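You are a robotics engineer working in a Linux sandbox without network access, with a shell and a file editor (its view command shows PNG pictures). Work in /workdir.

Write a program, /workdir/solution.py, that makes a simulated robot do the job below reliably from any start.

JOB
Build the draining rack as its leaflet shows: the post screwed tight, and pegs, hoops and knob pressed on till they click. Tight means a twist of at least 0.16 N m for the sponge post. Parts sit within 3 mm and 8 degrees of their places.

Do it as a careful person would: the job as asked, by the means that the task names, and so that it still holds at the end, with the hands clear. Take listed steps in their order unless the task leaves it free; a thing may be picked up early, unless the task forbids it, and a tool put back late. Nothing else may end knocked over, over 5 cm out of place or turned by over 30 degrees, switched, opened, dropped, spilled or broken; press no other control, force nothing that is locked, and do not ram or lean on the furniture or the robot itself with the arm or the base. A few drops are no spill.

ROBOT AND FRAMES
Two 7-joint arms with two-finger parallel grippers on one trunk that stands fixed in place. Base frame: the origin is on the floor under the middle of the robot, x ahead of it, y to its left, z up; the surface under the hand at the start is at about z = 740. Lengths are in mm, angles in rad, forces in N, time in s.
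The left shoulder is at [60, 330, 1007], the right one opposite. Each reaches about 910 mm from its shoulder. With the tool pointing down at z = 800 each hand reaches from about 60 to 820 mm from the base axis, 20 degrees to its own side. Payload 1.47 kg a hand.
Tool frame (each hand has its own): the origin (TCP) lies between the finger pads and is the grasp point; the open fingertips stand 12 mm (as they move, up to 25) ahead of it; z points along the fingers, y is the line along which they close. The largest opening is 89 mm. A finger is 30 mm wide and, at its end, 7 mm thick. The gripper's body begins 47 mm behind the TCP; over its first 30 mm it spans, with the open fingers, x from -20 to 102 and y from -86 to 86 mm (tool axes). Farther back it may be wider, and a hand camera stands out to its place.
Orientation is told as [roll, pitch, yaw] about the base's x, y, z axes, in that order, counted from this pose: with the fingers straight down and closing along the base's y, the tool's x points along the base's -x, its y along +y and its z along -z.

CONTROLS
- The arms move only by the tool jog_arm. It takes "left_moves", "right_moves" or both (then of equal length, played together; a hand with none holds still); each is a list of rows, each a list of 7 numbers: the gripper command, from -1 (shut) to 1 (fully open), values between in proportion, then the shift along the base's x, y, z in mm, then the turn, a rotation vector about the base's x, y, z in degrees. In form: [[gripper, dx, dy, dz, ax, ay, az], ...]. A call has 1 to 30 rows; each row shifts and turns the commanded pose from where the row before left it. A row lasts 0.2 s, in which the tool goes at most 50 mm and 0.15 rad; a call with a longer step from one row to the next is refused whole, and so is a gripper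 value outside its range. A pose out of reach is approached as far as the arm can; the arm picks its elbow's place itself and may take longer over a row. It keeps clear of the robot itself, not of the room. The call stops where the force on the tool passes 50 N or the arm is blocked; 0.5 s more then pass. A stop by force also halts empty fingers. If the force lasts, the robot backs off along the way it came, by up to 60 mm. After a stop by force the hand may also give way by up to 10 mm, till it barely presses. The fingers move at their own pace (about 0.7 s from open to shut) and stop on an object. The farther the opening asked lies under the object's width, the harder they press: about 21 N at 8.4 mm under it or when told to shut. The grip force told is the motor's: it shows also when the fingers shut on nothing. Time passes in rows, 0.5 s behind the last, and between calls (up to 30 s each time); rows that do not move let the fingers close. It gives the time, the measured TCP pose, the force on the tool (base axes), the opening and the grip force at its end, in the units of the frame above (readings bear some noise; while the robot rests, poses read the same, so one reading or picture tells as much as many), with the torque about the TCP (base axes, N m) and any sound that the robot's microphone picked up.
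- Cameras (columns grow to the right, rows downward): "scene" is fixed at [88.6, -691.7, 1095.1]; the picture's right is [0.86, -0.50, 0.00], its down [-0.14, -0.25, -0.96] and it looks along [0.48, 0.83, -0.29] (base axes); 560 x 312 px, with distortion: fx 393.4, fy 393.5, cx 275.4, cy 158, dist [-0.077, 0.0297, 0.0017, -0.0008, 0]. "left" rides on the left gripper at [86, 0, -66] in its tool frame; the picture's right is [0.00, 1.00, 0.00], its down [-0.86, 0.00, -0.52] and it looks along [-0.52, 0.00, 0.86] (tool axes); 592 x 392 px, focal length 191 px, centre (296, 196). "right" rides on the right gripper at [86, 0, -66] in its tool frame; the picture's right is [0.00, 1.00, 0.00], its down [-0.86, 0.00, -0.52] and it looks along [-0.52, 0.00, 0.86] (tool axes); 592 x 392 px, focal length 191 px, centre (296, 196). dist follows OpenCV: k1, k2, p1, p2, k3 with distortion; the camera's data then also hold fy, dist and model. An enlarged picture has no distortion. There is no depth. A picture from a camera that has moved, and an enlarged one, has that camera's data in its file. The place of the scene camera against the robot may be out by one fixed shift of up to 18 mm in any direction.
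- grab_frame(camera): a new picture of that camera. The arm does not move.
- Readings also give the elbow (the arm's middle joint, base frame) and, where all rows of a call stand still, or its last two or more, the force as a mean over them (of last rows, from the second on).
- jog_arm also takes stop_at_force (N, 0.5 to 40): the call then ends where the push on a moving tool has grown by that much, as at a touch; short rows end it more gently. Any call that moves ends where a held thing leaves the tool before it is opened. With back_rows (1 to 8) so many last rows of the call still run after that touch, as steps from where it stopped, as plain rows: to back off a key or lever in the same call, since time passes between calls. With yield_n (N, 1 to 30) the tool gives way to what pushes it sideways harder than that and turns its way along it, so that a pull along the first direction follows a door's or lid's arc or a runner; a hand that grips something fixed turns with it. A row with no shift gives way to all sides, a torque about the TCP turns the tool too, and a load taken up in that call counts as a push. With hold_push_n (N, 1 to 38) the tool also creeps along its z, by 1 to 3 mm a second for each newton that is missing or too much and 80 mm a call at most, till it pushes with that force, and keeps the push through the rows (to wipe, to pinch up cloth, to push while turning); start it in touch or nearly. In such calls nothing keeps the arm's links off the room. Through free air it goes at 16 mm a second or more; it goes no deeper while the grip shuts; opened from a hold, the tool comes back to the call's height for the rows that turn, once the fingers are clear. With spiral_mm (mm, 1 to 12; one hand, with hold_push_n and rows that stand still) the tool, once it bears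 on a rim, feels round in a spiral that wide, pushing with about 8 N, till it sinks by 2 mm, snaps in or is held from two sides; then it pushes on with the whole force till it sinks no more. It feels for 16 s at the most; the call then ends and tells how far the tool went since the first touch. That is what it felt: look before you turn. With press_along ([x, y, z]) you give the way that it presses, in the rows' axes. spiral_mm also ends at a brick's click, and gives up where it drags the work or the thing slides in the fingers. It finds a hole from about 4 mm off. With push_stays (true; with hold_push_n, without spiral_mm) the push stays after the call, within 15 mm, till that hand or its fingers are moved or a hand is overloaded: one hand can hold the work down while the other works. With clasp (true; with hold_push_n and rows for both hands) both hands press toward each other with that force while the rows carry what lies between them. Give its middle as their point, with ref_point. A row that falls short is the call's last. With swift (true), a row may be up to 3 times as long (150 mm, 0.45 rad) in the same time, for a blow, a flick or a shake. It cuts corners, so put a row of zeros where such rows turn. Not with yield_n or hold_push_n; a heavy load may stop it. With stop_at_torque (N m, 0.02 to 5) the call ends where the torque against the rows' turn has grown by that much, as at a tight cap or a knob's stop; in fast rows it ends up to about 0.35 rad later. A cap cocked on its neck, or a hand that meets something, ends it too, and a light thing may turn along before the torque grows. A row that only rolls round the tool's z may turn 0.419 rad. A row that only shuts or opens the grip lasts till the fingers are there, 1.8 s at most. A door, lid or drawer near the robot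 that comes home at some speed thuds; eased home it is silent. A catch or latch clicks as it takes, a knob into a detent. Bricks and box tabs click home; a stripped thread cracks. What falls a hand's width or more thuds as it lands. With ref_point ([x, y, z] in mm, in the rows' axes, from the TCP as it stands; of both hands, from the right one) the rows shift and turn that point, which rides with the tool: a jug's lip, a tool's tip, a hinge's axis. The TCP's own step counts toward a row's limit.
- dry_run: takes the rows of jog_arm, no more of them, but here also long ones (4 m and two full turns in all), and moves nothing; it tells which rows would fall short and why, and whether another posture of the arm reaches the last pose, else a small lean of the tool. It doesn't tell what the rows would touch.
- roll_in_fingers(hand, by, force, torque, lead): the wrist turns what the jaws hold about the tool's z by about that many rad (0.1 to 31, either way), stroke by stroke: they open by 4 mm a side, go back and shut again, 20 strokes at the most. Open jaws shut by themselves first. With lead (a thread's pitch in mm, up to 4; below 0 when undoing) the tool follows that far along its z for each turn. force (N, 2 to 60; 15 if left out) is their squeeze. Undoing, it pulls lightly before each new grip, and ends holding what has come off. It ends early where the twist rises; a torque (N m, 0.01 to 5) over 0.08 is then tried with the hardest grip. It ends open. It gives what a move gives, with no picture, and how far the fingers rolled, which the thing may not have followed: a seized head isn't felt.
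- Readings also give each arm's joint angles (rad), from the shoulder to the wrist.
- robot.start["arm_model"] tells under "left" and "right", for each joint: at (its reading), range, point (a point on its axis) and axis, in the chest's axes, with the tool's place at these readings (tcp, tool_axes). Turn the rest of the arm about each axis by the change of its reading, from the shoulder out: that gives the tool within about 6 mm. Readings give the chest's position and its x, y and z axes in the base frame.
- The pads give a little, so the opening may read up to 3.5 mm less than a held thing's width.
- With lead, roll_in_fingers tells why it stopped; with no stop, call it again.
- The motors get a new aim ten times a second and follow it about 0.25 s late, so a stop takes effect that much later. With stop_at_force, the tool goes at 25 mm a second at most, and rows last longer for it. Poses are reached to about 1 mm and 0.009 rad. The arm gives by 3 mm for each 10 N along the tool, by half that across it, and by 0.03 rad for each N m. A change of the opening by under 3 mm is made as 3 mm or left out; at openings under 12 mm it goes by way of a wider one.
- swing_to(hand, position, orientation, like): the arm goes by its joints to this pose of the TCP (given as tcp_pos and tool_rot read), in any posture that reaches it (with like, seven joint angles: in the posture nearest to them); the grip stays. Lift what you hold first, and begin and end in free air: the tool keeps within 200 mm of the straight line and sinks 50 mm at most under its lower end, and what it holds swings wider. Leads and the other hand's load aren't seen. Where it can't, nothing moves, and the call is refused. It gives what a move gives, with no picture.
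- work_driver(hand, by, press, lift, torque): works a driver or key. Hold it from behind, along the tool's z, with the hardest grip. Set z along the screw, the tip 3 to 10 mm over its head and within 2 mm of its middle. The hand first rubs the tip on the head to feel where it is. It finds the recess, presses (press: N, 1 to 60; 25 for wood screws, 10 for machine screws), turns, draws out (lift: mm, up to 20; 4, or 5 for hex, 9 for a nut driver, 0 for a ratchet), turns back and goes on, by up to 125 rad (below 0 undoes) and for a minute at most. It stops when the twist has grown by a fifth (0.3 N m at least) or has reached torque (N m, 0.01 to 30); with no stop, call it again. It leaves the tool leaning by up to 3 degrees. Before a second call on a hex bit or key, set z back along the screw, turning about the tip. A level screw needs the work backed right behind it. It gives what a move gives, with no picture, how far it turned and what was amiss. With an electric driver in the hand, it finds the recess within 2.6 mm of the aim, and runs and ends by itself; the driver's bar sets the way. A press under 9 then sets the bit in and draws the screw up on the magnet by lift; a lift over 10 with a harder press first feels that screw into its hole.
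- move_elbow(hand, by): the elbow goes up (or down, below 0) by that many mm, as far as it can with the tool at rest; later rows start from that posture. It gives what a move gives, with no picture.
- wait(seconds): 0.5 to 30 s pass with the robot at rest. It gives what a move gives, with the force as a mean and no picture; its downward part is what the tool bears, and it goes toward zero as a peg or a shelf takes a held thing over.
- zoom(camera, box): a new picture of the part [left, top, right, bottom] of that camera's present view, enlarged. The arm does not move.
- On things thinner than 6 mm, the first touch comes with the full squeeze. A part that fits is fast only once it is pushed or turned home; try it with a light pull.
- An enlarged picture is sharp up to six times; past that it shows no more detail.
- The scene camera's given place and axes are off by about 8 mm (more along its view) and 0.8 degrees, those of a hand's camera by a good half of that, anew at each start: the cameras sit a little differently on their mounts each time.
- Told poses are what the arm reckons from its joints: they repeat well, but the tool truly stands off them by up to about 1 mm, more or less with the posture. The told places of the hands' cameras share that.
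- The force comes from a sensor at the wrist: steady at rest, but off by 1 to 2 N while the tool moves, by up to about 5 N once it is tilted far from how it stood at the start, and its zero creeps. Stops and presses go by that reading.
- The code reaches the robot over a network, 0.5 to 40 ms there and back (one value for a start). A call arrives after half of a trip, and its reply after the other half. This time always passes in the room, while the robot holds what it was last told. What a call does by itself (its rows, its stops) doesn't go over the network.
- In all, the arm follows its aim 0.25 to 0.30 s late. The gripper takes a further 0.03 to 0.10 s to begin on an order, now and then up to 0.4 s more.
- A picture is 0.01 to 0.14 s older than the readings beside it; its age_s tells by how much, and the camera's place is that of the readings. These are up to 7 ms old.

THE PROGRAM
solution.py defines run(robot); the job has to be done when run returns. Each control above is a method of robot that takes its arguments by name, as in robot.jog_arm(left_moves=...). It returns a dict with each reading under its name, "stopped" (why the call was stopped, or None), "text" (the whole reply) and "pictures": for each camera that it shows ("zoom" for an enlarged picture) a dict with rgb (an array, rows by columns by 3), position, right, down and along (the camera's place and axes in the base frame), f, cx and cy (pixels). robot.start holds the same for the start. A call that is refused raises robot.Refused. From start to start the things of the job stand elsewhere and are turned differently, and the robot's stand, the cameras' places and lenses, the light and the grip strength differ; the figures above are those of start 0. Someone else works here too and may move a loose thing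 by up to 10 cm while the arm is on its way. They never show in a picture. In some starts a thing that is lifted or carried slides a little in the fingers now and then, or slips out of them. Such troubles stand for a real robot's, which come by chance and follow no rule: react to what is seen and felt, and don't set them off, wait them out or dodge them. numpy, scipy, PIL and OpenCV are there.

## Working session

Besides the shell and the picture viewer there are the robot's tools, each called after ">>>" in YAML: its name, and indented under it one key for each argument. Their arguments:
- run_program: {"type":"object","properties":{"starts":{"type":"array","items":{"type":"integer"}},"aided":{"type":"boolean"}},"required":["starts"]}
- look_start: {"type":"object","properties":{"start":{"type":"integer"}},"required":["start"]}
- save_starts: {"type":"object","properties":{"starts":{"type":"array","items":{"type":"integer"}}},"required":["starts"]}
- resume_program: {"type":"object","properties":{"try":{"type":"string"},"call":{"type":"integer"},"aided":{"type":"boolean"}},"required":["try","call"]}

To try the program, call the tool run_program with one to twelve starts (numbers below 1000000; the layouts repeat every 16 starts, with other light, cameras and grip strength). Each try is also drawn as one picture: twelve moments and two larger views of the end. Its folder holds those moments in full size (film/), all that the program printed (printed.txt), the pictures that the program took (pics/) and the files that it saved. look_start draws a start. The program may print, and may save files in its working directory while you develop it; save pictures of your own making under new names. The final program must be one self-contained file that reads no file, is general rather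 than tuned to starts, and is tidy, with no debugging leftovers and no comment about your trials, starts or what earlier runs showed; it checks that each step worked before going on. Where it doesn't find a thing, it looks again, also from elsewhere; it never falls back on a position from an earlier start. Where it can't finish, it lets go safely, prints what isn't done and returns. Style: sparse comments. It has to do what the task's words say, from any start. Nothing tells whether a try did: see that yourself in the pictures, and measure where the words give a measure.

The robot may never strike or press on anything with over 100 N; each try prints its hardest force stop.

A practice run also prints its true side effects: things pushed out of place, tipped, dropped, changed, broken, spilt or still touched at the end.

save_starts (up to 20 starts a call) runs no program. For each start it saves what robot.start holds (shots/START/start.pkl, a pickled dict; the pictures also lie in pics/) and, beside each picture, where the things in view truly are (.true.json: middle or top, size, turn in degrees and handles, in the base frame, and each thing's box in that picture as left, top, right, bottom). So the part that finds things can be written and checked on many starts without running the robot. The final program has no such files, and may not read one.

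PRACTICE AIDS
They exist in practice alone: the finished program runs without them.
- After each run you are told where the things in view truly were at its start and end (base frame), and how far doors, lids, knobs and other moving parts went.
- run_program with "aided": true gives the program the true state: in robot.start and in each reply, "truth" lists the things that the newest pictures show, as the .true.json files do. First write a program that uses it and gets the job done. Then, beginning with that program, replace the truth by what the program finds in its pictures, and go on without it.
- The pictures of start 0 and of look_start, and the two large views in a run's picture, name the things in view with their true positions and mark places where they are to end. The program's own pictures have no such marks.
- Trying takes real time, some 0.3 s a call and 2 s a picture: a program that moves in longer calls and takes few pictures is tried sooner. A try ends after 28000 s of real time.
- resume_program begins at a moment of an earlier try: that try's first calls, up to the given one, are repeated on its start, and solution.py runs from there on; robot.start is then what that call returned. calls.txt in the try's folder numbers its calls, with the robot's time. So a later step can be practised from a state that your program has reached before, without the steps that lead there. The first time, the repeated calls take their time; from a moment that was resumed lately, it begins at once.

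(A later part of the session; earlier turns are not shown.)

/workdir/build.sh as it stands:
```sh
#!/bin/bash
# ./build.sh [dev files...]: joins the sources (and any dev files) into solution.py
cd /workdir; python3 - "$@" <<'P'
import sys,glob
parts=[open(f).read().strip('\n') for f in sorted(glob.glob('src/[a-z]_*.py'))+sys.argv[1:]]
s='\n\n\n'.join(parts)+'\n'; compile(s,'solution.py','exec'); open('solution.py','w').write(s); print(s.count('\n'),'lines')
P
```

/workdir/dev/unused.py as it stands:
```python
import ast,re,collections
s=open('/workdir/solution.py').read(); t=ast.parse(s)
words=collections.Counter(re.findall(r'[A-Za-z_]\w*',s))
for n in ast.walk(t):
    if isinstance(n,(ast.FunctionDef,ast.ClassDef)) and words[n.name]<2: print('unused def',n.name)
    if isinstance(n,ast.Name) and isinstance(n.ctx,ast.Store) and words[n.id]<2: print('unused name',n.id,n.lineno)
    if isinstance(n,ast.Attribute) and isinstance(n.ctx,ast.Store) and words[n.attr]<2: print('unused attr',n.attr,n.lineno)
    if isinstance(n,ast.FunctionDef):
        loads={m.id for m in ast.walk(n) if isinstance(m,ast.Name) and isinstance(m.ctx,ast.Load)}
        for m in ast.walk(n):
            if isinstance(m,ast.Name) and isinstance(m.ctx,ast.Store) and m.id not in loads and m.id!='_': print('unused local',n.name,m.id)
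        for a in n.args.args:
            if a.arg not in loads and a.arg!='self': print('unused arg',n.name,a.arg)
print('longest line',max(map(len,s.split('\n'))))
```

```bash
cd /workdir && cat src/d_vision.py src/e_find.py
```

```text
# ---------------------------------------------------------------- pictures

EDGE_WEIGHTS = {"green": (-1, 1, 0), "red": (1, -1, 0), "orange": (1, -0.5, -0.5), "yellow": (0.5, 0.5, -1), "blue": (-1, 0, 1),
                "grey": (-0.3, -0.4, -0.2), "black": (-0.3, -0.4, -0.2), "white": (0.3, 0.4, 0.2)}
HUES = {"red": (1.2, -0.17), "orange": (0.58, -0.6), "yellow": (0.12, -0.8), "green": (-0.46, -0.8), "blue": (-0.33, 0.5)}


def ramp(value, zero, one):
    return np.clip((value - zero) / (one - zero), 0, 1)


class View:
    """A picture from a hand's camera."""

    def __init__(self, arm, picture):
        self.arm, self.rgb = arm, picture["rgb"]
        self.f, self.centre = picture["f"], np.array([picture["cx"], picture["cy"]]) - 0.5
        u, _, v = np.linalg.svd(np.array([picture["right"], picture["down"], picture["along"]]).T)
        self.told = frame(u @ v, picture["position"])
        self.opening = arm.opening
        self.smooth = cv2.GaussianBlur(self.rgb.astype(np.float32), (0, 0), 0.7)

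    @property
    def pose(self):
        return self.arm.stand @ self.told @ self.arm.mount

    @property
    def tool(self):
        return self.arm.stand @ self.told @ inv(LENS)

    def pixels(self, points):
        return points[..., :2] / np.maximum(points[..., 2:], 5) * self.f + self.centre

    def project(self, points):
        return self.pixels(apply(inv(self.pose), points))

    def contains(self, pixels, border=3):
        return ((pixels > border) & (pixels < np.array(self.rgb.shape[1::-1]) - 1 - border)).all(-1)

    def cover(self, solids, grow=0):
        """The pixels that these solids cover."""
        mask, to_camera = np.zeros(self.rgb.shape[:2], np.uint8), inv(self.pose)
        for solid in solids:
            corners = apply(to_camera, solid)
            if corners[:, 2].max() > 5:
                cv2.fillConvexPoly(mask, cv2.convexHull(np.round(self.pixels(corners) * 8).astype(np.int32)), 1, shift=3)
        return cv2.dilate(mask, disc(grow))

    def hand(self, body=True):
        return self.cover(placed(self.tool, gripper_solids(self.opening)[:None if body else -1]), 2 + self.f / 100)

    @lru_cache(12)
    def shows(self, colour):
        """How much each pixel looks like this colour, from 0 to 1; "thing" is whatever is not table, floor or wall."""
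        rgb = self.smooth / np.float32(self.arm.white) + 0.03
        light, chroma = rgb.mean(2), np.log(rgb[..., ::2] / rgb[..., 1:2])
        depth = norm(chroma, axis=2)

        def hue(nominal, tolerance):
            return ramp(angle_between(unit(chroma), unit(np.array(nominal))), tolerance + 10, tolerance)

        if colour in HUES:
            return hue(HUES[colour], 25 if colour == "blue" else 10) * ramp(depth / norm(HUES[colour]), 0.2, 0.5)
        if colour == "grey":
            return ramp(light, 0.8, 0.68) * ramp(depth, 0.5, 0.3)
        ground = cv2.medianBlur(np.uint8(np.clip(light * 150, 0, 255)), 2 * int(self.f / (8 if colour == "black" else 20)) + 1) / 150
        if colour == "black":
            return ramp(light, 0.65, 0.45) * ramp(depth, 0.5, 0.3) * ramp(light / (ground + 0.01), 0.98, 0.78)
        grain = ramp(cv2.GaussianBlur(abs(light - ground) / (ground + 0.05), (0, 0), self.f / 160), 0.02, 0.08)
        if colour == "steel":
            return grain * ramp(cv2.dilate(depth, disc(2)), 0.35, 0.22) * ramp(cv2.GaussianBlur(light, (0, 0), 2), 0.5, 0.65)
        return np.maximum(ramp(light, 0.6, 0.45), np.maximum(grain, ramp(depth, 0.2, 0.35)) * (1 - hue((0.5, -0.85), 15) * ramp(depth, 0.1, 0.2)))


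def disc(radius):
    return cv2.getStructuringElement(cv2.MORPH_ELLIPSE, (2 * int(radius) + 1,) * 2)


def sample(image, pixels):
    pixels = np.float32(pixels).reshape(len(pixels), -1, 2)
    return cv2.remap(image, pixels[..., 0], pixels[..., 1], cv2.INTER_LINEAR, borderMode=cv2.BORDER_REPLICATE)


class Outline:
    """The outline of some solids in one view. place(x) gives their pose for the parameters x of a fit."""

    def __init__(self, view, solids, colour, place, hidden=None, error=0.15):
        self.view, self.solids, self.place, self.error = view, solids, place, error
        self.hidden = view.hand() if hidden is None else hidden
        self.image = view.smooth @ np.float32(EDGE_WEIGHTS[colour]) if colour in EDGE_WEIGHTS else view.smooth

    def to_camera(self, x):
        return inv(self.view.pose) @ self.place(x)

    def trace(self, x):
        """Points on the visible outline, their pixels and the outward normals there."""
        view, to_camera = self.view, self.to_camera(x)
        self.scale = view.f / max(apply(to_camera, np.mean([s.mean(0) for s in self.solids], 0))[2], 50)
        points, normals, union = [], [], np.zeros(view.rgb.shape[:2], np.uint8)
        for solid in self.solids:
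            pixels = view.pixels(apply(to_camera, solid))
            order = cv2.convexHull(np.float32(pixels), returnPoints=False)[:, 0]
            cv2.fillConvexPoly(union, np.round(pixels[order] * 8).astype(np.int32), 1, shift=3)
            order = np.r_[order, order[0]]
            sides = np.diff(pixels[order], axis=0)
            length = np.r_[0, np.cumsum(norm(sides, axis=1))]
            at = np.linspace(0, length[-1], int(np.clip(length[-1] / max(2, self.scale), 6, 300)), endpoint=False) + 1e-3
            points.append(np.stack([np.interp(at, length, column) for column in solid[order].T], 1))
            normals.append(unit(sides[np.searchsorted(length[:-1], at) - 1][:, ::-1] * (1, -1)))
        points, normals = np.vstack(points), np.vstack(normals)
        pixels = view.pixels(apply(to_camera, points))
        seen = (view.contains(pixels) & (sample(union, np.round(pixels + 1.6 * normals))[:, 0] == 0)
                & (sample(self.hidden, np.round(pixels))[:, 0] == 0))
        return points[seen], pixels[seen], normals[seen]

    def match(self, x, reach):
        """Looks for an edge within reach (mm) of each outline point."""
        self.points, pixels, self.normals = self.trace(x)
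        self.edges, self.strength = pixels, np.zeros(len(pixels))
        if not len(pixels):
            return
        reach = max(2, round(reach * self.scale))
        steps = np.arange(-reach - 1, reach + 1.1, 0.5)
        values = sample(self.image, pixels[:, None] + self.normals[:, None] * steps[:, None])
        drop, steps = values[:, :-4] - values[:, 4:], steps[2:-2]
        if drop.ndim == 3:
            drop = norm(drop, axis=2) / 2
        best = np.argmax(drop * np.exp(-0.5 * (steps / reach) ** 2), 1).clip(1, len(steps) - 2)
        before, self.strength, after = (drop[np.arange(len(best)), best + k] for k in (-1, 0, 1))
        peak = np.clip(0.5 * (before - after) / np.minimum(before - 2 * self.strength + after, -1e-6), -1, 1)
        self.edges = pixels + self.normals * (steps[best] + 0.5 * peak)[:, None]

    def misfit(self, x):
        pixels = self.view.pixels(apply(self.to_camera(x), self.points))
        return ((pixels - self.edges) * self.normals).sum(1) / self.scale

    def agrees(self, x):
        return (self.strength > 5) & (abs(self.misfit(x)) < max(0.5, 0.8 / self.scale))


def fit(outlines, spread, reaches=(4, 2, 1), start=0.0):
    """Parameters, each expected within its spread of zero, that lay the outlines on edges; and the share that lies on one."""
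    spread = np.array(spread, float)
    x = start / np.maximum(spread, 1e-9)
    for reach in reaches:
        for outline in outlines:
            outline.match(x * spread, reach)

        def misfit(x):
            return np.concatenate([outline.misfit(x * spread) for outline in outlines])

        trust = np.concatenate([np.clip(o.strength / 10 - 0.3, 0, 1) / (len(o.points) + 15) / o.error ** 2 for o in outlines])
        now = misfit(x)
        slope = np.array([misfit(x + 0.01 * e) - now if e @ spread else 0 * now for e in np.eye(len(x))]).T / 0.01
        step = np.zeros(len(x))
        for width in reach / np.array([1, 2, 3, 4, 4, 4]):
            weight = trust / (1 + ((now + slope @ step) / width) ** 2) ** 2
            step = -np.linalg.solve(slope.T * weight @ slope + np.eye(len(x)), slope.T @ (weight * now) + x)
        x = x + step
    agree = np.concatenate([outline.agrees(x * spread) for outline in outlines])
    return x * spread, agree.sum() / (len(agree) + 4)


# ---------------------------------------------------------------- finding things

CELL = 4.0
UNSEEN = 0.4        # the share of a colour that is granted to what no view can see


def volume(views, colour, low, high, layers, hidden):
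    """For each cell above a patch of table: how much the views show the colour there, and the weight of those that see it."""
    size = tuple(int(n) for n in (np.subtract(high, low)[::-1] // CELL + 1))
    total = np.zeros((layers, size[1], size[0], 2), np.float32)
    for view, mask in zip(views, hidden):
        seen = np.float32(mask == 0)
        image = np.dstack([np.float32(view.shows(colour)) * seen, seen])
        lens = np.array([[view.f, 0, view.centre[0]], [0, view.f, view.centre[1]], [0, 0, 1]]) @ inv(view.pose)[:3]
        for layer in range(layers):
            plane = np.array([[0, CELL, low[0]], [CELL, 0, low[1]], [0, 0, TABLE + (layer + 0.5) * CELL], [0, 0, 1]])
            total[layer] += cv2.warpPerspective(image, lens @ plane, size, flags=cv2.INTER_LINEAR | cv2.WARP_INVERSE_MAP)
    return total[..., 0] / (total[..., 1] + 0.05), total[..., 1]


def probes(kind, tilt):
    """Points inside a part that rests on the table, and points on the table around it."""
    solids, shares = placed(kind.rest(tilt), kind.solids), (0.94, 0.8) if kind is BASE else (0.65, 0.3)
    inside, gap = np.vstack([s.mean(0) + share * (s[::len(s) // 10 * 2 + 1] - s.mean(0)) for s in solids for share in shares]), 9
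    if kind.colour == "steel":      # it shows by its glints, which spread beyond it and which any sharp edge resembles
        inside, gap = apply(kind.rest(tilt), core(kind)), 22
    print_ = np.zeros((400, 400), np.uint8)
    for solid in solids:
        if solid[:, 2].min() < TABLE + 20:
            cv2.fillConvexPoly(print_, cv2.convexHull(np.int32(solid[:, :2] + 200)), 1)
    around = cv2.findContours(cv2.dilate(print_, disc(gap)), cv2.RETR_EXTERNAL, cv2.CHAIN_APPROX_NONE)[0][0][:, 0] - 200
    around = around[::len(around) // 24]
    return inside, np.c_[around, np.full(len(around), TABLE + 5)]


def guesses(kind, tilts, views, hidden, low, high):
    """Poses at which the pictures show this kind's colour and shape, the best first."""
    margin = 170 if kind is BASE else 92
    low, high = np.subtract(low, margin), np.add(high, margin)
    layers = int(max(apply(kind.rest(tilt), np.vstack(kind.solids))[:, 2].max() for tilt in tilts) - TABLE) // int(CELL) + 2
    filled, _ = volume(views, kind.colour, low, high, layers, hidden)
    edge = int(margin // CELL)
    cells = np.argwhere(filled[:4, edge:-edge, edge:-edge].max(0) > 0.3) + edge
    found = []
    for tilt in tilts if len(cells) else ():
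        shapes = probes(kind, tilt)
        poses = turn(Z, kind.turns(tilt, 4 if kind is BASE else 10))
        scores = []
        for pose in poses:
            steps = [np.int32(np.round((apply(pose, points) - (0, 0, TABLE + CELL / 2)) / CELL)) for points in shapes]
            inside, around = (filled[s[:, 2].clip(0), cells[:, :1] + s[:, 0], cells[:, 1:] + s[:, 1]].mean(1) for s in steps)
            scores.append(inside - 0.8 * around)
        best, score = np.argmax(scores, 0), np.max(scores, 0)
        while score.max() > 0.25:
            k = score.argmax()
            found.append((score[k], shift(*(low + cells[k] * CELL)) @ poses[best[k]] @ kind.rest(tilt)))
            score[norm(cells - cells[k], axis=1) * CELL < (100 if kind is BASE else 18)] = 0
    return sorted(found, key=lambda guess: -guess[0])


def moved(pose, centre):
    """The pose as a function of a small shift and a turn about a centre."""
    return lambda x: shift(*centre) @ nudge(x) @ shift(*-centre) @ pose


def refine(part, views, hidden, reaches=(6, 4, 2, 1)):
    """The part's pose as its outline shows it, and the share of the outline that agrees."""
    place = moved(part.pose, part.middle)
    spread = (6, 6, 0, 0, 0, 0.15 if part.kind.folds or part.pose[2, 2] ** 2 < 0.9 else 0)
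    x, quality = fit([Outline(view, part.kind.solids, part.kind.colour, place, mask) for view, mask in zip(views, hidden)],
                     np.multiply((1.5, 1.5, 1, 0.05, 0.05, 0.05), len(views)) if part.askew else spread, reaches)
    return place(x), quality


def restarts(part):
    """More poses to start a fit from: the glints and the shadow of the steel post catch its outline a little way off."""
    along = part.pose[:3, 2] * (1, 1, 0)
    steps = [a * along + b * np.cross(Z, along) for a in (0, -8, 8) for b in (0, -5, 5) if a or b]
    return [replace(part, pose=shift(*step) @ part.pose) for step in steps if part.kind is POST and norm(step) > 2]


def screens(views, part, others):
    """For each view, the pixels in which the hand or another part may hide this part's outline."""
    masks = []
    for view in views:
        eye = view.pose[:3, 3]
        front = [o for o in others if o.kind in KIT and (o.kind.colour == part.kind.colour or norm(o.middle - eye) < norm(part.middle - eye) + 10)]
        masks.append(view.hand() | view.cover([solid for other in front for solid in other.solids], 1 + view.f / 150))
    return masks


def overlap(a, b):
    corners = [np.vstack([s for s in part.solids])[:, :2] for part in (a, b)]
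    return cv2.intersectConvexConvex(*(cv2.convexHull(np.float32(c)) for c in corners))[0] > 60


def in_sight(part, views):
    return np.mean([view.contains(view.project(part.middle)) for view in views])


def locate(kind, views, low, high, others, count, tilts, least):
    """Up to count parts of a kind that lie within a patch of table, apart from the other parts."""
    hidden = [view.hand() for view in views]
    fits = []
    for score, pose in guesses(kind, tilts, views, hidden, low, high):
        part = Part(kind, pose)
        if len(fits) < 2 * count + 4 and not any(overlap(part, other) for other in others):
            part.pose, quality = refine(part, views, screens(views, part, others))
            fits.append((score + quality, part))
    found = []
    for score, part in sorted(fits, key=lambda pair: -pair[0] - 0.4 * in_sight(pair[1], views)):
        if score > least and not any(overlap(part, other) for other in others + found):
            found.append(part)
    return found[:count]


def colour_test(kind, views, others, ground):
    """A function that tells for points in space how much the views that see them show this kind's colour there."""
    images = []
    for view in views:
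        image = view.shows(kind.colour)
        weight = 1.0 - view.hand()
        for other in others:
            if other.kind in KIT:
                weight *= np.where(view.cover(other.solids, 1), image * (other.kind.colour != kind.colour), 1)
        images.append(np.pad(np.float32(np.dstack([image * weight, weight]))[1:-1, 1:-1], ((1, 1), (1, 1), (0, 0))))

    def shown(points):
        colour, weight = np.moveaxis(sum(sample(image, view.project(points)) for view, image in zip(views, images)), -1, 0)
        missing = np.maximum(3 - weight, 0)
        return (colour + UNSEEN * missing) / (weight + missing) - np.clip(ground.depth(points[..., None, :], 0) / 10 - 0.3, 0, 1)

    return shown


@lru_cache(None)
def core(kind):
    """Some points just under a part's surface."""
    points = np.vstack([0.85 * (skin([solid], 4) - solid.mean(0)) + solid.mean(0) for solid in kind.solids])
    return np.random.default_rng(0).permutation(points)[:120]


def strays(kind, shown, low, high):
    """Parts that may lie anyhow, on or against other things: random poses climb towards where the kind's colour is shown."""
    dice, middle = np.random.default_rng(0), core(kind).mean(0)
    points = core(kind) - middle
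    slabs = np.moveaxis(np.mgrid[low[0]:high[0]:CELL, low[1]:high[1]:CELL, TABLE + 3:TABLE + 120:CELL], 0, -1)
    cells = np.vstack([slab[shown(slab) > 0.6] for slab in slabs])
    if not len(cells):
        return []
    rotations = Rotation.from_quat(dice.normal(size=(12000, 4))).as_matrix()
    poses = frame(rotations, dice.choice(cells, 12000) - (rotations @ dice.choice(points, 12000)[..., None])[..., 0])
    scores = shown(apply(poses, points)).mean(1)
    for count, size in zip(np.geomspace(1500, 150, 160), np.geomspace(5, 0.4, 160)):
        best = np.argsort(-scores)[:int(count)]
        steps = size * dice.normal(size=(2, len(best), 3))
        tries = poses[best] @ frame(spin(steps[0] / norm(points, axis=1).max()), steps[1])
        score = shown(apply(tries, points)).mean(1)
        poses, scores = np.where((score > scores[best])[:, None, None], tries, poses[best]), np.maximum(score, scores[best])
    parts = []
    for pose in poses[np.argsort(-scores)] @ shift(*-middle):
        if len(parts) < 8 and not any(near(part, pose, 15, 30) for part in parts):
            parts.append(Part(kind, pose, True))
    return parts


def near(part, pose, distance, degrees):
    """Whether a part lies within this distance and angle of a pose, whatever its turn about its own axis."""
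    return norm(part.middle - Part(part.kind, pose).middle) < distance and angle_between(part.pose[:3, 2], pose[:3, 2]) < degrees


def laid_flat(part, ground):
    """The part as it would rest on the table or on the base's floor, in the ways that are close to its pose."""
    for tilt in part.kind.tilts:
        ahead = part.pose[:, 2 if tilt % 180 else 0]
        rest = Part(part.kind, turn(Z, np.degrees(np.arctan2(ahead[1], ahead[0]))) @ part.kind.rest(tilt))
        rest.pose = shift(*(part.middle - rest.middle)[:2], min(ground.top[ground.cells(part.middle)], FLOOR)) @ rest.pose
        if near(part, rest.pose, 15, 45):
            yield rest


def contrast(solids, pose, view, hidden):
    """How strongly a view shows edges along the outline of some solids."""
    outline = Outline(view, solids, None, lambda x: pose, hidden)
    outline.match(None, 0.5)
    return np.sum(np.sqrt(np.maximum(outline.strength, 0))) / (len(outline.strength) + 10)


def true_turn(part, view, hidden):
    """The part's pose, turned to where its marks lie on edges."""
    poses = part.pose @ turn(Z, wrap(part.kind.turns(0, 2), 360 / part.kind.folds))
    return max(poses, key=lambda pose: contrast(part.kind.marks, pose, view, hidden))


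def right_way(part, view, hidden):
    """From -1 to 1: how much the end that faces the camera speaks for the part's lying this way round, and not the other."""
    for sign, pose in ((1, part.pose), (-1, part.pose @ part.kind.overturn)) if part.kind.ends else ():
        details, height, least = part.kind.ends
        if unit(apply(inv(pose), view.pose[:3, 3]) - height * Z)[2] * (1 if height else -1) > 0.35:
            pose, quality = refine(replace(part, pose=pose), [view], [hidden], (3, 2, 1))
            shown = max(contrast(details, turned, view, hidden) for turned in pose @ turn(Z, part.kind.turns(0, 4)))
            return sign * np.clip(shown - least, -1, 1) * (quality > 0.4)
    return 0


def spill(part, view, hidden):
    """How much a view shows a part's colour well outside its outline."""
    outline = Outline(view, part.kind.solids, None, lambda x: part.pose, hidden)
    _, pixels, normals = outline.trace(None)
    return sample(np.float32(view.shows(part.kind.colour) * (hidden == 0)), pixels + 14 * outline.scale * normals).mean() if len(pixels) else 0


def rate(part, views, others):
    """Refines a part's pose and tells how well its outline, its surroundings and its ends agree with the views."""
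    hidden = screens(views, part, others)
    part.pose = refine(part, views, hidden, (3, 2, 1))[0]
    return np.mean([refine(part, [view], [mask], (2, 1))[1] - 0.7 * spill(part, view, mask) + 0.1 * right_way(part, view, mask)
                    for view, mask in zip(views, hidden)])


def candidates(expected, views, low, high, others, ground):
    """Where a part may be, as expected or lying anyhow: scores up to about 2 and parts, the best first."""
    kind = expected.kind
    shown = colour_test(kind, views, others, ground)
    parts = strays(kind, shown, low, high) + [Part(kind, expected.pose, True)]
    parts += [rest for part in parts for rest in laid_flat(part, ground)] + locate(kind, views, low, high, others, 3, kind.tilts, 0.5)
    parts += restarts(expected)
    if kind.ends:
        parts += [replace(part, pose=part.pose @ kind.overturn) for part in parts]
    scores, support = [], Terrain(ground.top, others)
    for part in parts:
        outline, points = rate(part, views, others), apply(part.pose, core(kind))
        doubt = 0.07 * part.askew + 0.3 * (1 - in_sight(part, views)) + 0.5 * ramp(-support.depth(points, 9), 10, 30)
        scores.append(outline + shown(points[None]).mean() - doubt)
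    flat = [part.pose for part in parts if not part.askew]
    return sorted(((score, part) for score, part in zip(scores, parts) if not (part.askew and any(near(part, pose, 3.5, 10) for pose in flat))),
                  key=lambda pair: -pair[0])


def find_base(views, low, high):
    """The base's pose to within some millimetres; its ring and studs tell which way round it lies."""
    hidden = [view.hand() for view in views]
    fits = []
    for _, pose in guesses(BASE, (0,), views, hidden, low, high)[:3]:
        for way in (0, 180):
            places, quality = [], 0
            for view, mask in zip(views, hidden):
                place = moved(pose @ turn(Z, way), pose[:3, 3])
                x, share = fit([Outline(view, [TRAY], "grey", place, mask), Outline(view, STUD_TOPS + RING_TOP, "white", place, mask)],
                               (10, 10, 0, 0, 0, 0.05), (14, 8, 4, 2))
                places.append(x)
                quality += share / len(views)
            fits.append((quality, place(np.median(places, 0))))
    return max(fits, key=lambda f: f[0], default=(0, shift(*np.mean([low, high], 0), TABLE)))


def follow_base(views, base, seats):
    """The pose, within a hand's width of an earlier one, at which the views show the colours of the base and of the parts on it."""
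    inside, around = (points - TABLE * Z for points in probes(BASE, 0))
    tests = [("grey", inside, 1), ("grey", around, -1.5), ("grey", RING_TOP[0][:60:4] * (0.98, 0.98, 1), -0.7)]
    tests += [(seat.kind.colour, apply(seat.pose, core(seat.kind)[:16]), 0.25) for seat in seats if seat.kind.colour in HUES]
    images = {colour: [np.float32(np.where(view.hand(), UNSEEN, view.shows(colour))) for view in views]
              for colour in {test[0] for test in tests}}
    dice, poses = np.random.default_rng(0), base[None]
    for size in (100, 25, 10, 4):
        x, y, angle = dice.uniform(-size, size, (3, 8000 if size > 50 else 3000))
        poses = shifts(np.c_[x, y, 0 * x]) @ dice.choice(poses, len(x)) @ turn(Z, angle / 4)
        score = sum(weight * sample(image, view.project(apply(poses, points))).mean(1)
                    for colour, points, weight in tests for view, image in zip(views, images[colour]))
        poses = poses[np.argsort(-score)[:10]]
    return poses[0]


def find_leaflet(views, base):
    """The leaflet leans behind the base: on its plane the prints in all views fall together."""
    across, up = np.meshgrid(np.arange(-270, 271, 3.0), np.arange(3, 130, 3.0))
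    sheet = np.stack([up * np.sin(LEAFLET_LEAN), across, up * np.cos(LEAFLET_LEAN)], -1)
    images = [np.dstack([np.log(view.smooth.mean(2) + 10), np.float32(view.hand() == 0)]) for view in views]

    def agreement(pose):
        prints = []
        for view, image in zip(views, images):
            pixels = view.project(apply(pose, sheet))
            light, free = np.moveaxis(sample(image, pixels), 2, 0)
            prints.append(np.tanh(10 * (light - cv2.GaussianBlur(light, (0, 0), 2))) * free * view.contains(pixels, 8))
        return (np.sum(prints, 0) ** 2 - np.sum(np.square(prints), 0)).mean(0)

    pose = shift(base[0, 3] + 125, base[1, 3], TABLE)
    for steps in ([shift(x) for x in range(-60, 121, 4)], turn(Z, np.arange(-8, 8.1)), [shift(x) for x in range(-6, 7, 2)]):
        pose = max((pose @ step for step in steps), key=lambda pose: agreement(pose).sum())
    columns = agreement(pose)
    columns = np.convolve(np.minimum(columns, np.median(columns) / 2), np.ones(131), "same")
    return pose @ shift(y=np.mean(across[0, columns > 0.985 * columns.max()]))


def calibrate(arm, views, base):
    """Finds how the camera sits on this hand, from the fingers and the base. Gives the base's pose as this arm sees it."""
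    def seen_from(view, pose):
        return lambda x: view.pose @ inv(nudge(x[:6])) @ inv(view.pose) @ pose(x)

    def tray(x):
        return shift(*x[6:9]) @ base @ turn(Z, x[9])

    for reaches in ((12, 8, 5), (4, 3, 2, 1)):
        outlines = []
        for view in views:
            root = view.cover(placed(view.tool, [box((-20, 20), (-90, 90), (-60, fingertip(view.opening) - 33))]))
            outlines += [Outline(view, finger_solids(view.opening), "black", seen_from(view, lambda x, tool=view.tool: tool), root, 0.2),
                         Outline(view, STUD_TOPS + RING_TOP, "white", seen_from(view, tray), None, 0.25)]
            if reaches[0] > 10:
                outlines.append(Outline(view, [TRAY], "grey", seen_from(view, tray), None, 1))
        x, _ = fit(outlines, [5] * 3 + [0.012] * 3 + [8, 8, 0.5, 2], reaches)
        base, arm.mount = tray(x), arm.mount @ nudge(x[:6])
    return base


def table_colour(views):
    spots = np.array([(x, y, TABLE) for x in range(450, 760, 10) for y in range(-300, 300, 10)])
    colours = np.vstack([sample(view.smooth, pixels[view.contains(pixels)])[:, 0] for view in views for pixels in [view.project(spots)]])
    order = np.argsort(colours.sum(1))
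    return np.median(colours[order[int(0.55 * len(order)):int(0.9 * len(order))]], 0)
```

```bash
cd /workdir && cat src/f_terrain.py src/g_plan.py; python3 dev/unused.py
```

```text
# ---------------------------------------------------------------- what is in the way

MAP_LOW, MAP_HIGH, MAP_STEP = np.array([200.0, -760.0]), np.array([1000.0, 760.0]), 2.0
MARGINS = (2, 5, 9, 15, 22)


def clutter_map(views, parts, front):
    """Heights of the things that are no part of the job: the space that no view shows to be empty."""
    solids = [solid for part in parts for solid in part.solids]
    filled, weight = volume(views, "thing", MAP_LOW, MAP_HIGH, 32, [view.hand() | view.cover(solids, 3) for view in views])
    full = np.uint8((filled > 0.8) & (weight > 1.5))
    full[:, :max(0, int((front - MAP_LOW[0]) / CELL))] = 0      # there the table ends
    layer, heights = cv2.morphologyEx(full[:5].min(0), cv2.MORPH_OPEN, np.ones((4, 4), np.uint8)), np.zeros_like(full[0])
    for level, cells in enumerate(full):
        layer = cv2.morphologyEx(cells, cv2.MORPH_OPEN, np.ones((3, 3), np.uint8)) & cv2.dilate(layer, disc(1))
        heights[layer > 0] = (level + 1) * CELL
    heights = cv2.resize(heights, None, fx=CELL / MAP_STEP, fy=CELL / MAP_STEP, interpolation=cv2.INTER_NEAREST)
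    return heights * (Terrain(0 * heights, parts).grown[15] == 0)


def skin(solids, spacing):
    """Points spread over the faces of some solids."""
    points = []
    for solid in solids:
        for corners in solid[ConvexHull(solid).simplices]:
            count = int(norm(corners - corners[[1, 2, 0]], axis=1).max() / spacing * 1.5) + 1
            i, j = np.triu_indices(count + 1)
            points.append(np.c_[i, j - i, count - j] @ corners / count)
    points = np.vstack(points)
    points = points[np.argsort(-norm(points - points.mean(0), axis=1))]
    return points[np.unique(np.round(points / spacing), axis=0, return_index=True)[1]]


@lru_cache(None)
def hand_skin(*openings):
    """Points on the fingers and on the rest of the hand, at these openings."""
    return (skin([s for opening in openings for s in finger_solids(opening)], 4),
            skin(gripper_solids(max(openings))[4:] + WRIST, 11))


class Terrain:
    """A map of heights above the table."""

    def __init__(self, clutter, parts):
        solids = [solid for part in parts for solid in (placed(part.pose, RELIEF) if part.kind is BASE else part.solids)]
        top = np.zeros_like(clutter)
        for solid in sorted(solids, key=lambda s: s[:, 2].max()):
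            corners = np.int32(np.round((solid[:, :2] - MAP_LOW)[:, ::-1] / MAP_STEP * 8))
            cv2.fillConvexPoly(top, cv2.convexHull(corners), int(np.clip(round(solid[:, 2].max() - TABLE), 0, 255)), shift=3)
        self.top = np.maximum(top, clutter)
        self.grown = {margin: cv2.dilate(self.top, disc(margin / MAP_STEP)) for margin in (0, *MARGINS)}
        self.grown["wrist"] = cv2.dilate(self.grown[22], np.ones((43, 43), np.uint8))

    def cells(self, points):
        cells = np.int32((points[..., :2] - MAP_LOW) / MAP_STEP + 0.5).clip(0, np.array(self.top.shape) - 1)
        return cells[..., 0], cells[..., 1]

    def depth(self, points, margin):
        """How far the deepest point lies under the top of whatever is within the margin of it."""
        return (self.grown[margin][self.cells(points)] + (TABLE - points[..., 2])).max(-1)

    def room(self, points, level):
        """How far each point is from whatever rises above a level, up to a hand's width."""
        return np.minimum(cv2.distanceTransform(np.uint8(self.top < level - TABLE), cv2.DIST_L2, 3)[self.cells(points)] * MAP_STEP, 80)

    def crowding(self, arm, poses, openings):
        """A cost for each tool pose that grows as the room around the hand shrinks; infinite if it would touch."""
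        cost = np.where(self.depth(arm.wrist(poses)[:, None], "wrist") < -52, 0, np.inf)
        for near, wide, price, step in ((2, 5, np.inf, 12), *zip(MARGINS, MARGINS[1:], (np.inf, 2.0, 0.6, 0.25), (1,) * 4)):
            free = np.isfinite(cost)
            fingers, body = (apply(poses[free], points[::step]) for points in hand_skin(*openings))
            cost[free] += np.where((self.depth(fingers, near) > -0.5) | (self.depth(body, wide) > -near - 2), price, 0)
        return cost

    def free_spots(self, area, near, count, avoid=()):
        """Places within the hull of some points that have room around them and are far from some others, the best first."""
        inside = cv2.fillConvexPoly(np.zeros_like(self.top), cv2.convexHull(np.int32((area - MAP_LOW)[:, ::-1] / MAP_STEP)), 1)
        room = cv2.distanceTransform(np.uint8(self.top == 0) & cv2.dilate(inside, disc(20)), cv2.DIST_L2, 3) * MAP_STEP
        places = np.moveaxis(np.indices(room.shape), 0, -1) * MAP_STEP + MAP_LOW
        for spot in avoid:
            room = np.minimum(room, np.maximum(norm(places - spot[:2], axis=2) / 2.5, 1))
        score = np.minimum(room, 80) - 0.05 * norm(places - near, axis=2)
        spots = []
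        for _ in range(count):
            spots.append(places[np.unravel_index(score.argmax(), score.shape)])
            score[norm(places - spots[-1], axis=2) < 90] = -np.inf
        return spots
# ---------------------------------------------------------------- ways to hold and to move a part

PAD = 15.5
STILL, BACK = np.eye(4), shift(z=-15)


@dataclass(eq=False)
class Grip:
    pose: np.ndarray        # of the tool, in the part's frame
    centre: np.ndarray      # between the pads: x along them, y across them, z along the part
    width: float
    price: float
    fits: bool              # whether the part can be fitted in this grip
    skew: float = 0.0       # degrees by which the shutting fingers have to swing the part round
    play: float = 14.0      # how much wider than the part the fingers open

    @property
    def gap(self):
        return self.width + self.play

    def on(self, poses):
        return about((poses @ self.centre)[..., :3, 3], self.skew) @ poses @ self.pose


def make_grip(lean, corner, out, height, width, heading=0, side=1, price=0.0, fits=True):
    """The tool leans by lean from the part's axis; the pads' upper (1) or lower (-1) corner is at this height and this far out from it."""
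    pose = (turn(Z, heading) @ shift(out, 0, height) @ turn(Y, -lean) @ frame(np.diag([side, -side, -1]), 0)
            @ shift(-side * corner * PAD, 0, -fingertip(width)))
    centre = turn(Z, heading) @ shift(z=height - corner * 5)
    return Grip(pose, centre, width, price + 0.008 * min(lean, 45) + 0.15 * (side < 0), fits)


def from_above(height, width, headings=(0,), leans=(0, 15, 30, 45), **more):
    return [make_grip(lean, -1, -PAD * (1 - 0.85 * lean / 45) * np.cos(np.radians(lean)), height, width, heading, side, **more)
            for lean in leans for side in ((1, -1) if lean else (1,)) for heading in headings]


def from_aside(middle, bite, width, leans, headings=(0,), **more):
    """Grips on a lying part: the pads meet it about a middle height and reach down past its axis by bite."""
    grips = []
    for lean in leans:
        corner = 1 if lean <= 90 else -1
        slope = np.tan(np.radians(min(lean, 180 - lean, 89)))
        height = middle + corner * min(PAD, bite * (slope - 1 / slope) / 2)
        grips += [make_grip(lean, corner, bite, height, width, heading, side, **more) for heading in headings for side in (1, -1)]
    return grips


def hoop_grips():
    """On the bar and a little way into one bend, so that the hoop can't swing; a lying hoop is taken by a leg."""
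    grips = [make_grip(lean, -1, 0.32 * lean - 25.5, 66 - 0.3 * lean, 5.7, 90, side) for lean in (0, 15, 30, 45) for side in (1, -1)]
    grips.append(make_grip(0, -1, -5.5, 66, 5.7, 90))
    for grip in grips:
        grip.centre = turn(Z, 90) @ shift(z=75)
    legs = from_aside(44, 4, 5.7, (45, 60, 90), range(-30, 31, 15), fits=False)
    return grips + carried(legs, shift(y=35)) + carried(legs, shift(y=-35))


def carried(grips, pose):
    return [replace(grip, pose=pose @ grip.pose, centre=pose @ grip.centre, fits=False) for grip in grips]


def skewed(grips, *plays):
    return [replace(grip, skew=side * skew, play=play, price=grip.price + skew / 20, fits=False)
            for grip in grips for skew, play in zip((22, 45), plays) for side in (-1, 1)]


def shallow(*places):
    """Grips with just the fingertips, at places (height, width) along a part that lies among other things."""
    return [grip for middle, width in places for grip in from_aside(middle, 2.5, width, (55, 90, 125), price=1.5, fits=False)]


def tumbling(kind, width):
    """Grips with which a short part is turned a quarter, from either end to its side or back."""
    grips = [make_grip(lean, -1, min(width / 2 - 0.3 - 2 * PAD * np.cos(np.radians(lean)), -3), 0.3, width, side=side, price=0.5, fits=False)
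             for lean, side in ((54, 1), (36, -1))]
    return grips + carried(grips, kind.overturn)


GRIPS = {
    PEG: from_aside(45, 7, 13.4, (45, 55, 65, 75)) + from_aside(45, 7, 13.4, (30, 90, 110, 135, 150), fits=False)
    + skewed(from_aside(50, 7, 13.4, (55, 70, 120, 135)), 26, 63) + from_above(38, 13.6) + shallow((8, 26.4), (34, 14), (58, 12.8)),
    TIP: from_above(3, 18.5) + from_aside(11, 7, 18.5, (60, 75)) + from_aside(9, 7, 18.5, (90, 120), fits=False)
    + tumbling(TIP, 18.5) + shallow((9, 18.5)) + from_above(10, 18.5, leans=(0, 30), price=1.5),
    HOOP: hoop_grips(),
    POST: from_above(54, 12.7, leans=(0,)) + from_above(54, 12.7, leans=(15, 30), fits=False) + shallow((33, 17.7))
    + from_aside(44, 9, 17.7, (30, 45, 55, 65, 75, 90, 110, 135, 150), fits=False) + skewed(from_aside(45, 9, 17.7, (45, 65, 120, 140)), 36, 62),
    DISH: from_above(3, 60) + tumbling(DISH, 60) + from_above(8, 60, leans=(0, 30), price=1.5),
    HANGER: from_above(2.5, 46.8, range(0, 60, 15), (0, 15, 30)) + tumbling(HANGER, 46.8),
    KNOB: from_above(8, 21, leans=(0, 15, 30)) + tumbling(KNOB, 21) + shallow((10, 21)),
    BEAKER: from_above(55, 58) + from_aside(60, 10, 58, (45, 60)) + from_aside(25, 10, 58, (90, 120, 135), fits=False),
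    DIVIDER: from_above(81, 15.5, range(0, 90, 15), (0, 15, 30)) + from_aside(98, 11, 15.5, (30, 45, 55), fits=False)
    + from_aside(94, 6, 15.5, (75, 90), fits=False),
}
FOOT_GRIPS = from_above(6.5, 30, leans=(32, 40))
FINGERTIPS = np.array([make_grip(lean, -1, -2 if lean else -PAD, 0, 0).pose for lean in (0, 15, 30)])


def alike(kind, pose):
    """The poses in which a part of this kind looks as it does in the given one."""
    count = kind.folds or 24
    return pose @ turn(Z, np.arange(count) * 360 / count)


def pinches(kind, count, dice):
    """Random lines along which a part can be pinched, across its round pieces or from end to end: frames (y along it) and width."""
    for solid in kind.solids:
        rings = solid.reshape(2, -1, 3)
        start, end = rings.mean(1)
        length, radius = norm(end - start), norm(rings - rings.mean(1, keepdims=True), axis=2).mean()
        if len(solid) > 8 and length > 6:
            axes = frame(Rotation.align_vectors([end - start], [Z])[0].as_matrix(), start) @ turn(Z, dice.uniform(0, 360, count))
            yield axes @ shifts(np.outer(dice.uniform(2, length - 2, count), Z)), 2 * radius
    if kind.ends and kind.height < 25:
        places = np.outer(dice.uniform(0, np.max(kind.solids[0][:, 0]) - 3, count), X) + kind.height / 2 * Z
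        yield turn(Z, dice.uniform(0, 360, count)) @ shifts(places) @ turn(X, 90), kind.height


class Planner:
    def __init__(self, arms):
        self.arms, self.failed = arms, []

    def costs(self, arm, poses, openings, terrain, cant=1.0):
        """What it costs to bring the hand to each of these tool poses; cant limits how far its jaws may be from level."""
        cost = np.full(len(poses), np.inf)
        lean = angle_between(poses[:, :3, 2], -Z)
        able = np.flatnonzero((lean < 77) & (abs(poses[:, 2, 1]) < cant) & (norm(arm.wrist(poses) - arm.pivots[0], axis=1) < STRETCH + 10))
        if len(able):
            cost[able] = terrain.crowding(arm, poses[able], openings) + (lean[able] / 70) ** 4
        for other, pose in self.failed:
            cost += 2 * (other is arm) * (norm((poses - pose)[:, :3, 3], axis=1) < 110) * (norm(turn_between(pose, poses), axis=1) < 0.3)
        return cost

    def best(self, arms, tools, openings, terrain, *stages):
        """The arm and the tool pose, out of some, for which all stages of a motion come cheapest."""
        tools = tools.reshape(-1, 4, 4)
        costs = np.tile(angle_between(tools[:, :3, 2], -Z) / 20, (len(arms), 1))
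        for arm, cost in zip(arms, costs):
            for stage in stages:
                cost += self.costs(arm, stage @ tools, openings, terrain)
                if np.isfinite(cost).any():
                    cost[np.isfinite(cost)] += arm.strain(stage @ tools[np.isfinite(cost)], terrain)
        if not np.isfinite(costs).any():
            raise NoRoom("there is no room for the hand")
        side, index = np.unravel_index(costs.argmin(), costs.shape)
        return arms[side], tools[index]

    def options(self, kind, poses, terrain, ways):
        """For each of a part's poses and each way (arm, grip) to hold it: the least cost, and the tool's pose for it."""
        variants = np.array([alike(kind, pose) for pose in poses])
        tools = np.array([np.concatenate([grip.on(variants[:1]), variants[1:] @ grip.pose]) for _, grip in ways])
        cost = np.array([self.costs(arm, tool.reshape(-1, 4, 4), (grip.width, grip.gap), terrain, 0.15).reshape(tool.shape[:2])
                         for (arm, grip), tool in zip(ways, tools)])
        for arm in self.arms:
            chosen = np.isfinite(cost) & np.array([other is arm for other, _ in ways])[:, None, None]
            if chosen.any():
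                cost[chosen] += arm.strain(tools[chosen], terrain)
        best = cost.argmin(2)[..., None, None, None]
        return cost.min(2).T, np.swapaxes(np.take_along_axis(tools, best, 2)[:, :, 0], 0, 1)

    def plan(self, part, terrain, busy, seat=None, rests=()):
        """The first move on the cheapest way to a part's seat, by way of rests on the table if need be; without a seat, to a rest."""
        ways = [(arm, grip) for arm in self.arms for grip in GRIPS[part.kind]
                if grip.fits or len(rests) and not (grip.skew and part.astray)]
        cost, tools = self.options(part.kind, [part.pose, *rests] + [seat] * (seat is not None), terrain, ways)
        togo = np.zeros(len(cost) - 1)
        if seat is not None:
            cost[-1, [not grip.fits for _, grip in ways]] = togo[:-1] = np.inf
        legs = cost[:, None] + cost[None, 1:] + [2 + grip.price + 0.3 * (arm is not busy) for arm, grip in ways]
        leg = legs.min(2)
        for _ in range(3):
            togo = np.minimum(togo, (leg[1:] + togo).min(1))
        stop = np.argmin(leg[0] + togo)
        way = legs[0, stop].argmin()
        arm, grip = ways[way]
        return Move(leg[0, stop] + togo[stop], part, arm, grip, tools[0, way], tools[stop + 1, way] @ inv(grip.pose), stop == len(rests))

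    def improvise(self, part, terrain):
        """The best of many random grips for lifting a part out of a tight place, if any of them fits."""
        dice, points, moves = np.random.default_rng(len(self.failed)), skin(part.solids, 2 + part.kind.height / 30), []
        count = 60000 // (len(part.kind.solids) + 1)
        middle, weight = apply(part.pose, core(part.kind).mean(0)), 0.1 if part.kind is POST else 0.02
        for centres, width in pinches(part.kind, count, dice):
            centres = part.pose @ centres @ turn(Y, dice.uniform(0, 360, count))
            out, bite, tip = dice.uniform(-13, 13, count), dice.uniform(2.5, 10, count), fingertip(width)
            tools, openings = centres @ shifts(np.c_[out, 0 * out, bite - tip]), (round(width), round(width + 8))
            price = weight * norm(centres[:, :3, 3] - middle, axis=1) - 0.15 * bite + 0.03 * abs(out) + 3 * abs(tools[:, 2, 1])
            for arm in self.arms:
                cost = price + self.costs(arm, tools, openings, terrain, 0.6)
                best = np.argsort(cost)[:min(300, np.isfinite(cost).sum())]
                x, y, z = np.moveaxis(apply(inv(tools[best]), points), -1, 0)
                best = best[~((abs(x) < PAD + 2) & (z < tip + 1.5) & (abs(y) > width / 2 + 1.2) | (z < -34)).any(1)]
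                if len(best):
                    cost = cost[best] + terrain.crowding(arm, tools[best] @ BACK, openings) + arm.strain(tools[best], terrain)
                    tool, centre = tools[best[cost.argmin()]], centres[best[cost.argmin()]]
                    grip = Grip(inv(part.pose) @ tool, inv(part.pose) @ centre, width, 0, False, play=8)
                    moves.append(Move(cost.min(), part, arm, grip, tool, None, False))
        return min((move for move in moves if np.isfinite(move.cost)), key=lambda move: move.cost, default=None)

    def stroke(self, part, terrain, ground):
        """How the shut fingertips can rake a part towards more room, if they can: the arm, its first pose and the way."""
        dice, count, surface = np.random.default_rng(len(self.failed)), 30000, skin(part.solids, 4)
        top = max(surface[norm((surface - part.middle)[:, :2], axis=1) < 15, 2], default=surface[:, 2].max())
        ways = np.arange(0, 71, 5)[:, None, None] * spin(np.outer(np.arange(24) * np.pi / 12, Z))[:, 0]
        points = apply(part.pose, core(part.kind))
        stuck = (ground.depth((points + ways[:, :, None])[..., None, :], 0) > 2).mean(2)
        gain = terrain.room(part.middle + ways, top + 15) - 0.1 * ways[..., 0]
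        gain = np.where(np.maximum.accumulate(stuck) < stuck[0] + 0.04, gain - gain[0], 0)
        pick = dice.integers(24, size=count)
        ways, gain = ways[gain.argmax(0), np.arange(24)][pick], gain.max(0)[pick]
        rear = ((part.middle - points) @ unit(ways).T).max(0)
        behind, down = dice.uniform(0.4 * rear, rear + 10), dice.uniform(2, 16, count)
        tools = join(np.c_[np.zeros((count, 3)), dice.uniform(-1.1, 1.1, (count, 2)), dice.uniform(-np.pi, np.pi, count)])
        corners = apply(tools, box((-14.5, 14.5), (-6, 6), [fingertip(0)]))
        tools[:, :3, 3] = part.middle * (1, 1, 0) + np.outer(top - down, Z) - unit(ways) * behind[:, None]
        tools[:, :3, 3] -= corners[np.arange(count), corners[..., 2].argmin(1)]
        ways, strokes = ways + unit(ways) * np.maximum(behind - rear, 0)[:, None], []
        for arm in self.arms:
            cost = np.where(gain > 5, -0.25 * gain - 0.4 * down, np.inf)
            for share in np.linspace(0, 1, 5):
                free = np.isfinite(cost)
                cost[free] += self.costs(arm, shifts(share * ways[free]) @ tools[free], (0,), terrain) / 3
            best = np.argsort(cost)[:min(100, np.isfinite(cost).sum())]
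            if len(best):
                cost = cost[best] + arm.strain(tools[best], terrain) + arm.strain(shifts(ways[best]) @ tools[best], terrain)
                strokes.append((cost.min(), arm, tools[best[cost.argmin()]], ways[best[cost.argmin()]]))
        return min((stroke for stroke in strokes if np.isfinite(stroke[0])), key=lambda stroke: stroke[0], default=[None])[1:]


@dataclass(eq=False)
class Move:
    cost: float
    part: Part
    arm: Arm
    grip: Grip
    pick: np.ndarray        # the tool's pose for taking the part
    goal: np.ndarray        # the part's pose at the end; None if any free place will do
    final: bool             # whether that is its seat
unused arg _move j
unused arg _step j
longest line 346
```

```bash
cd /workdir && ./build.sh && python3 dev/unused.py; grep -n -B3 "ways to hold and to move" solution.py; grep -n "open(\|pickle\|truth\|import " solution.py; python3 -m pyflakes solution.py 2>&1 | head; wc solution.py; md5sum solution.py; cp solution.py dev/final_v1.py
```

```text
2023 lines
unused def run
longest line 148
1066-        return spots
1067-
1068-
1069:# ---------------------------------------------------------------- ways to hold and to move a part
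2:from contextlib import suppress
3:from dataclasses import dataclass, replace
4:from functools import lru_cache
6:import cv2
7:import numpy as np
8:from scipy.spatial import ConvexHull
9:from scipy.spatial.transform import Rotation
python3.13: No module named pyflakes
  2023  12579 103317 solution.py
176b92630d78b31209b27264909f1dca  solution.py
```

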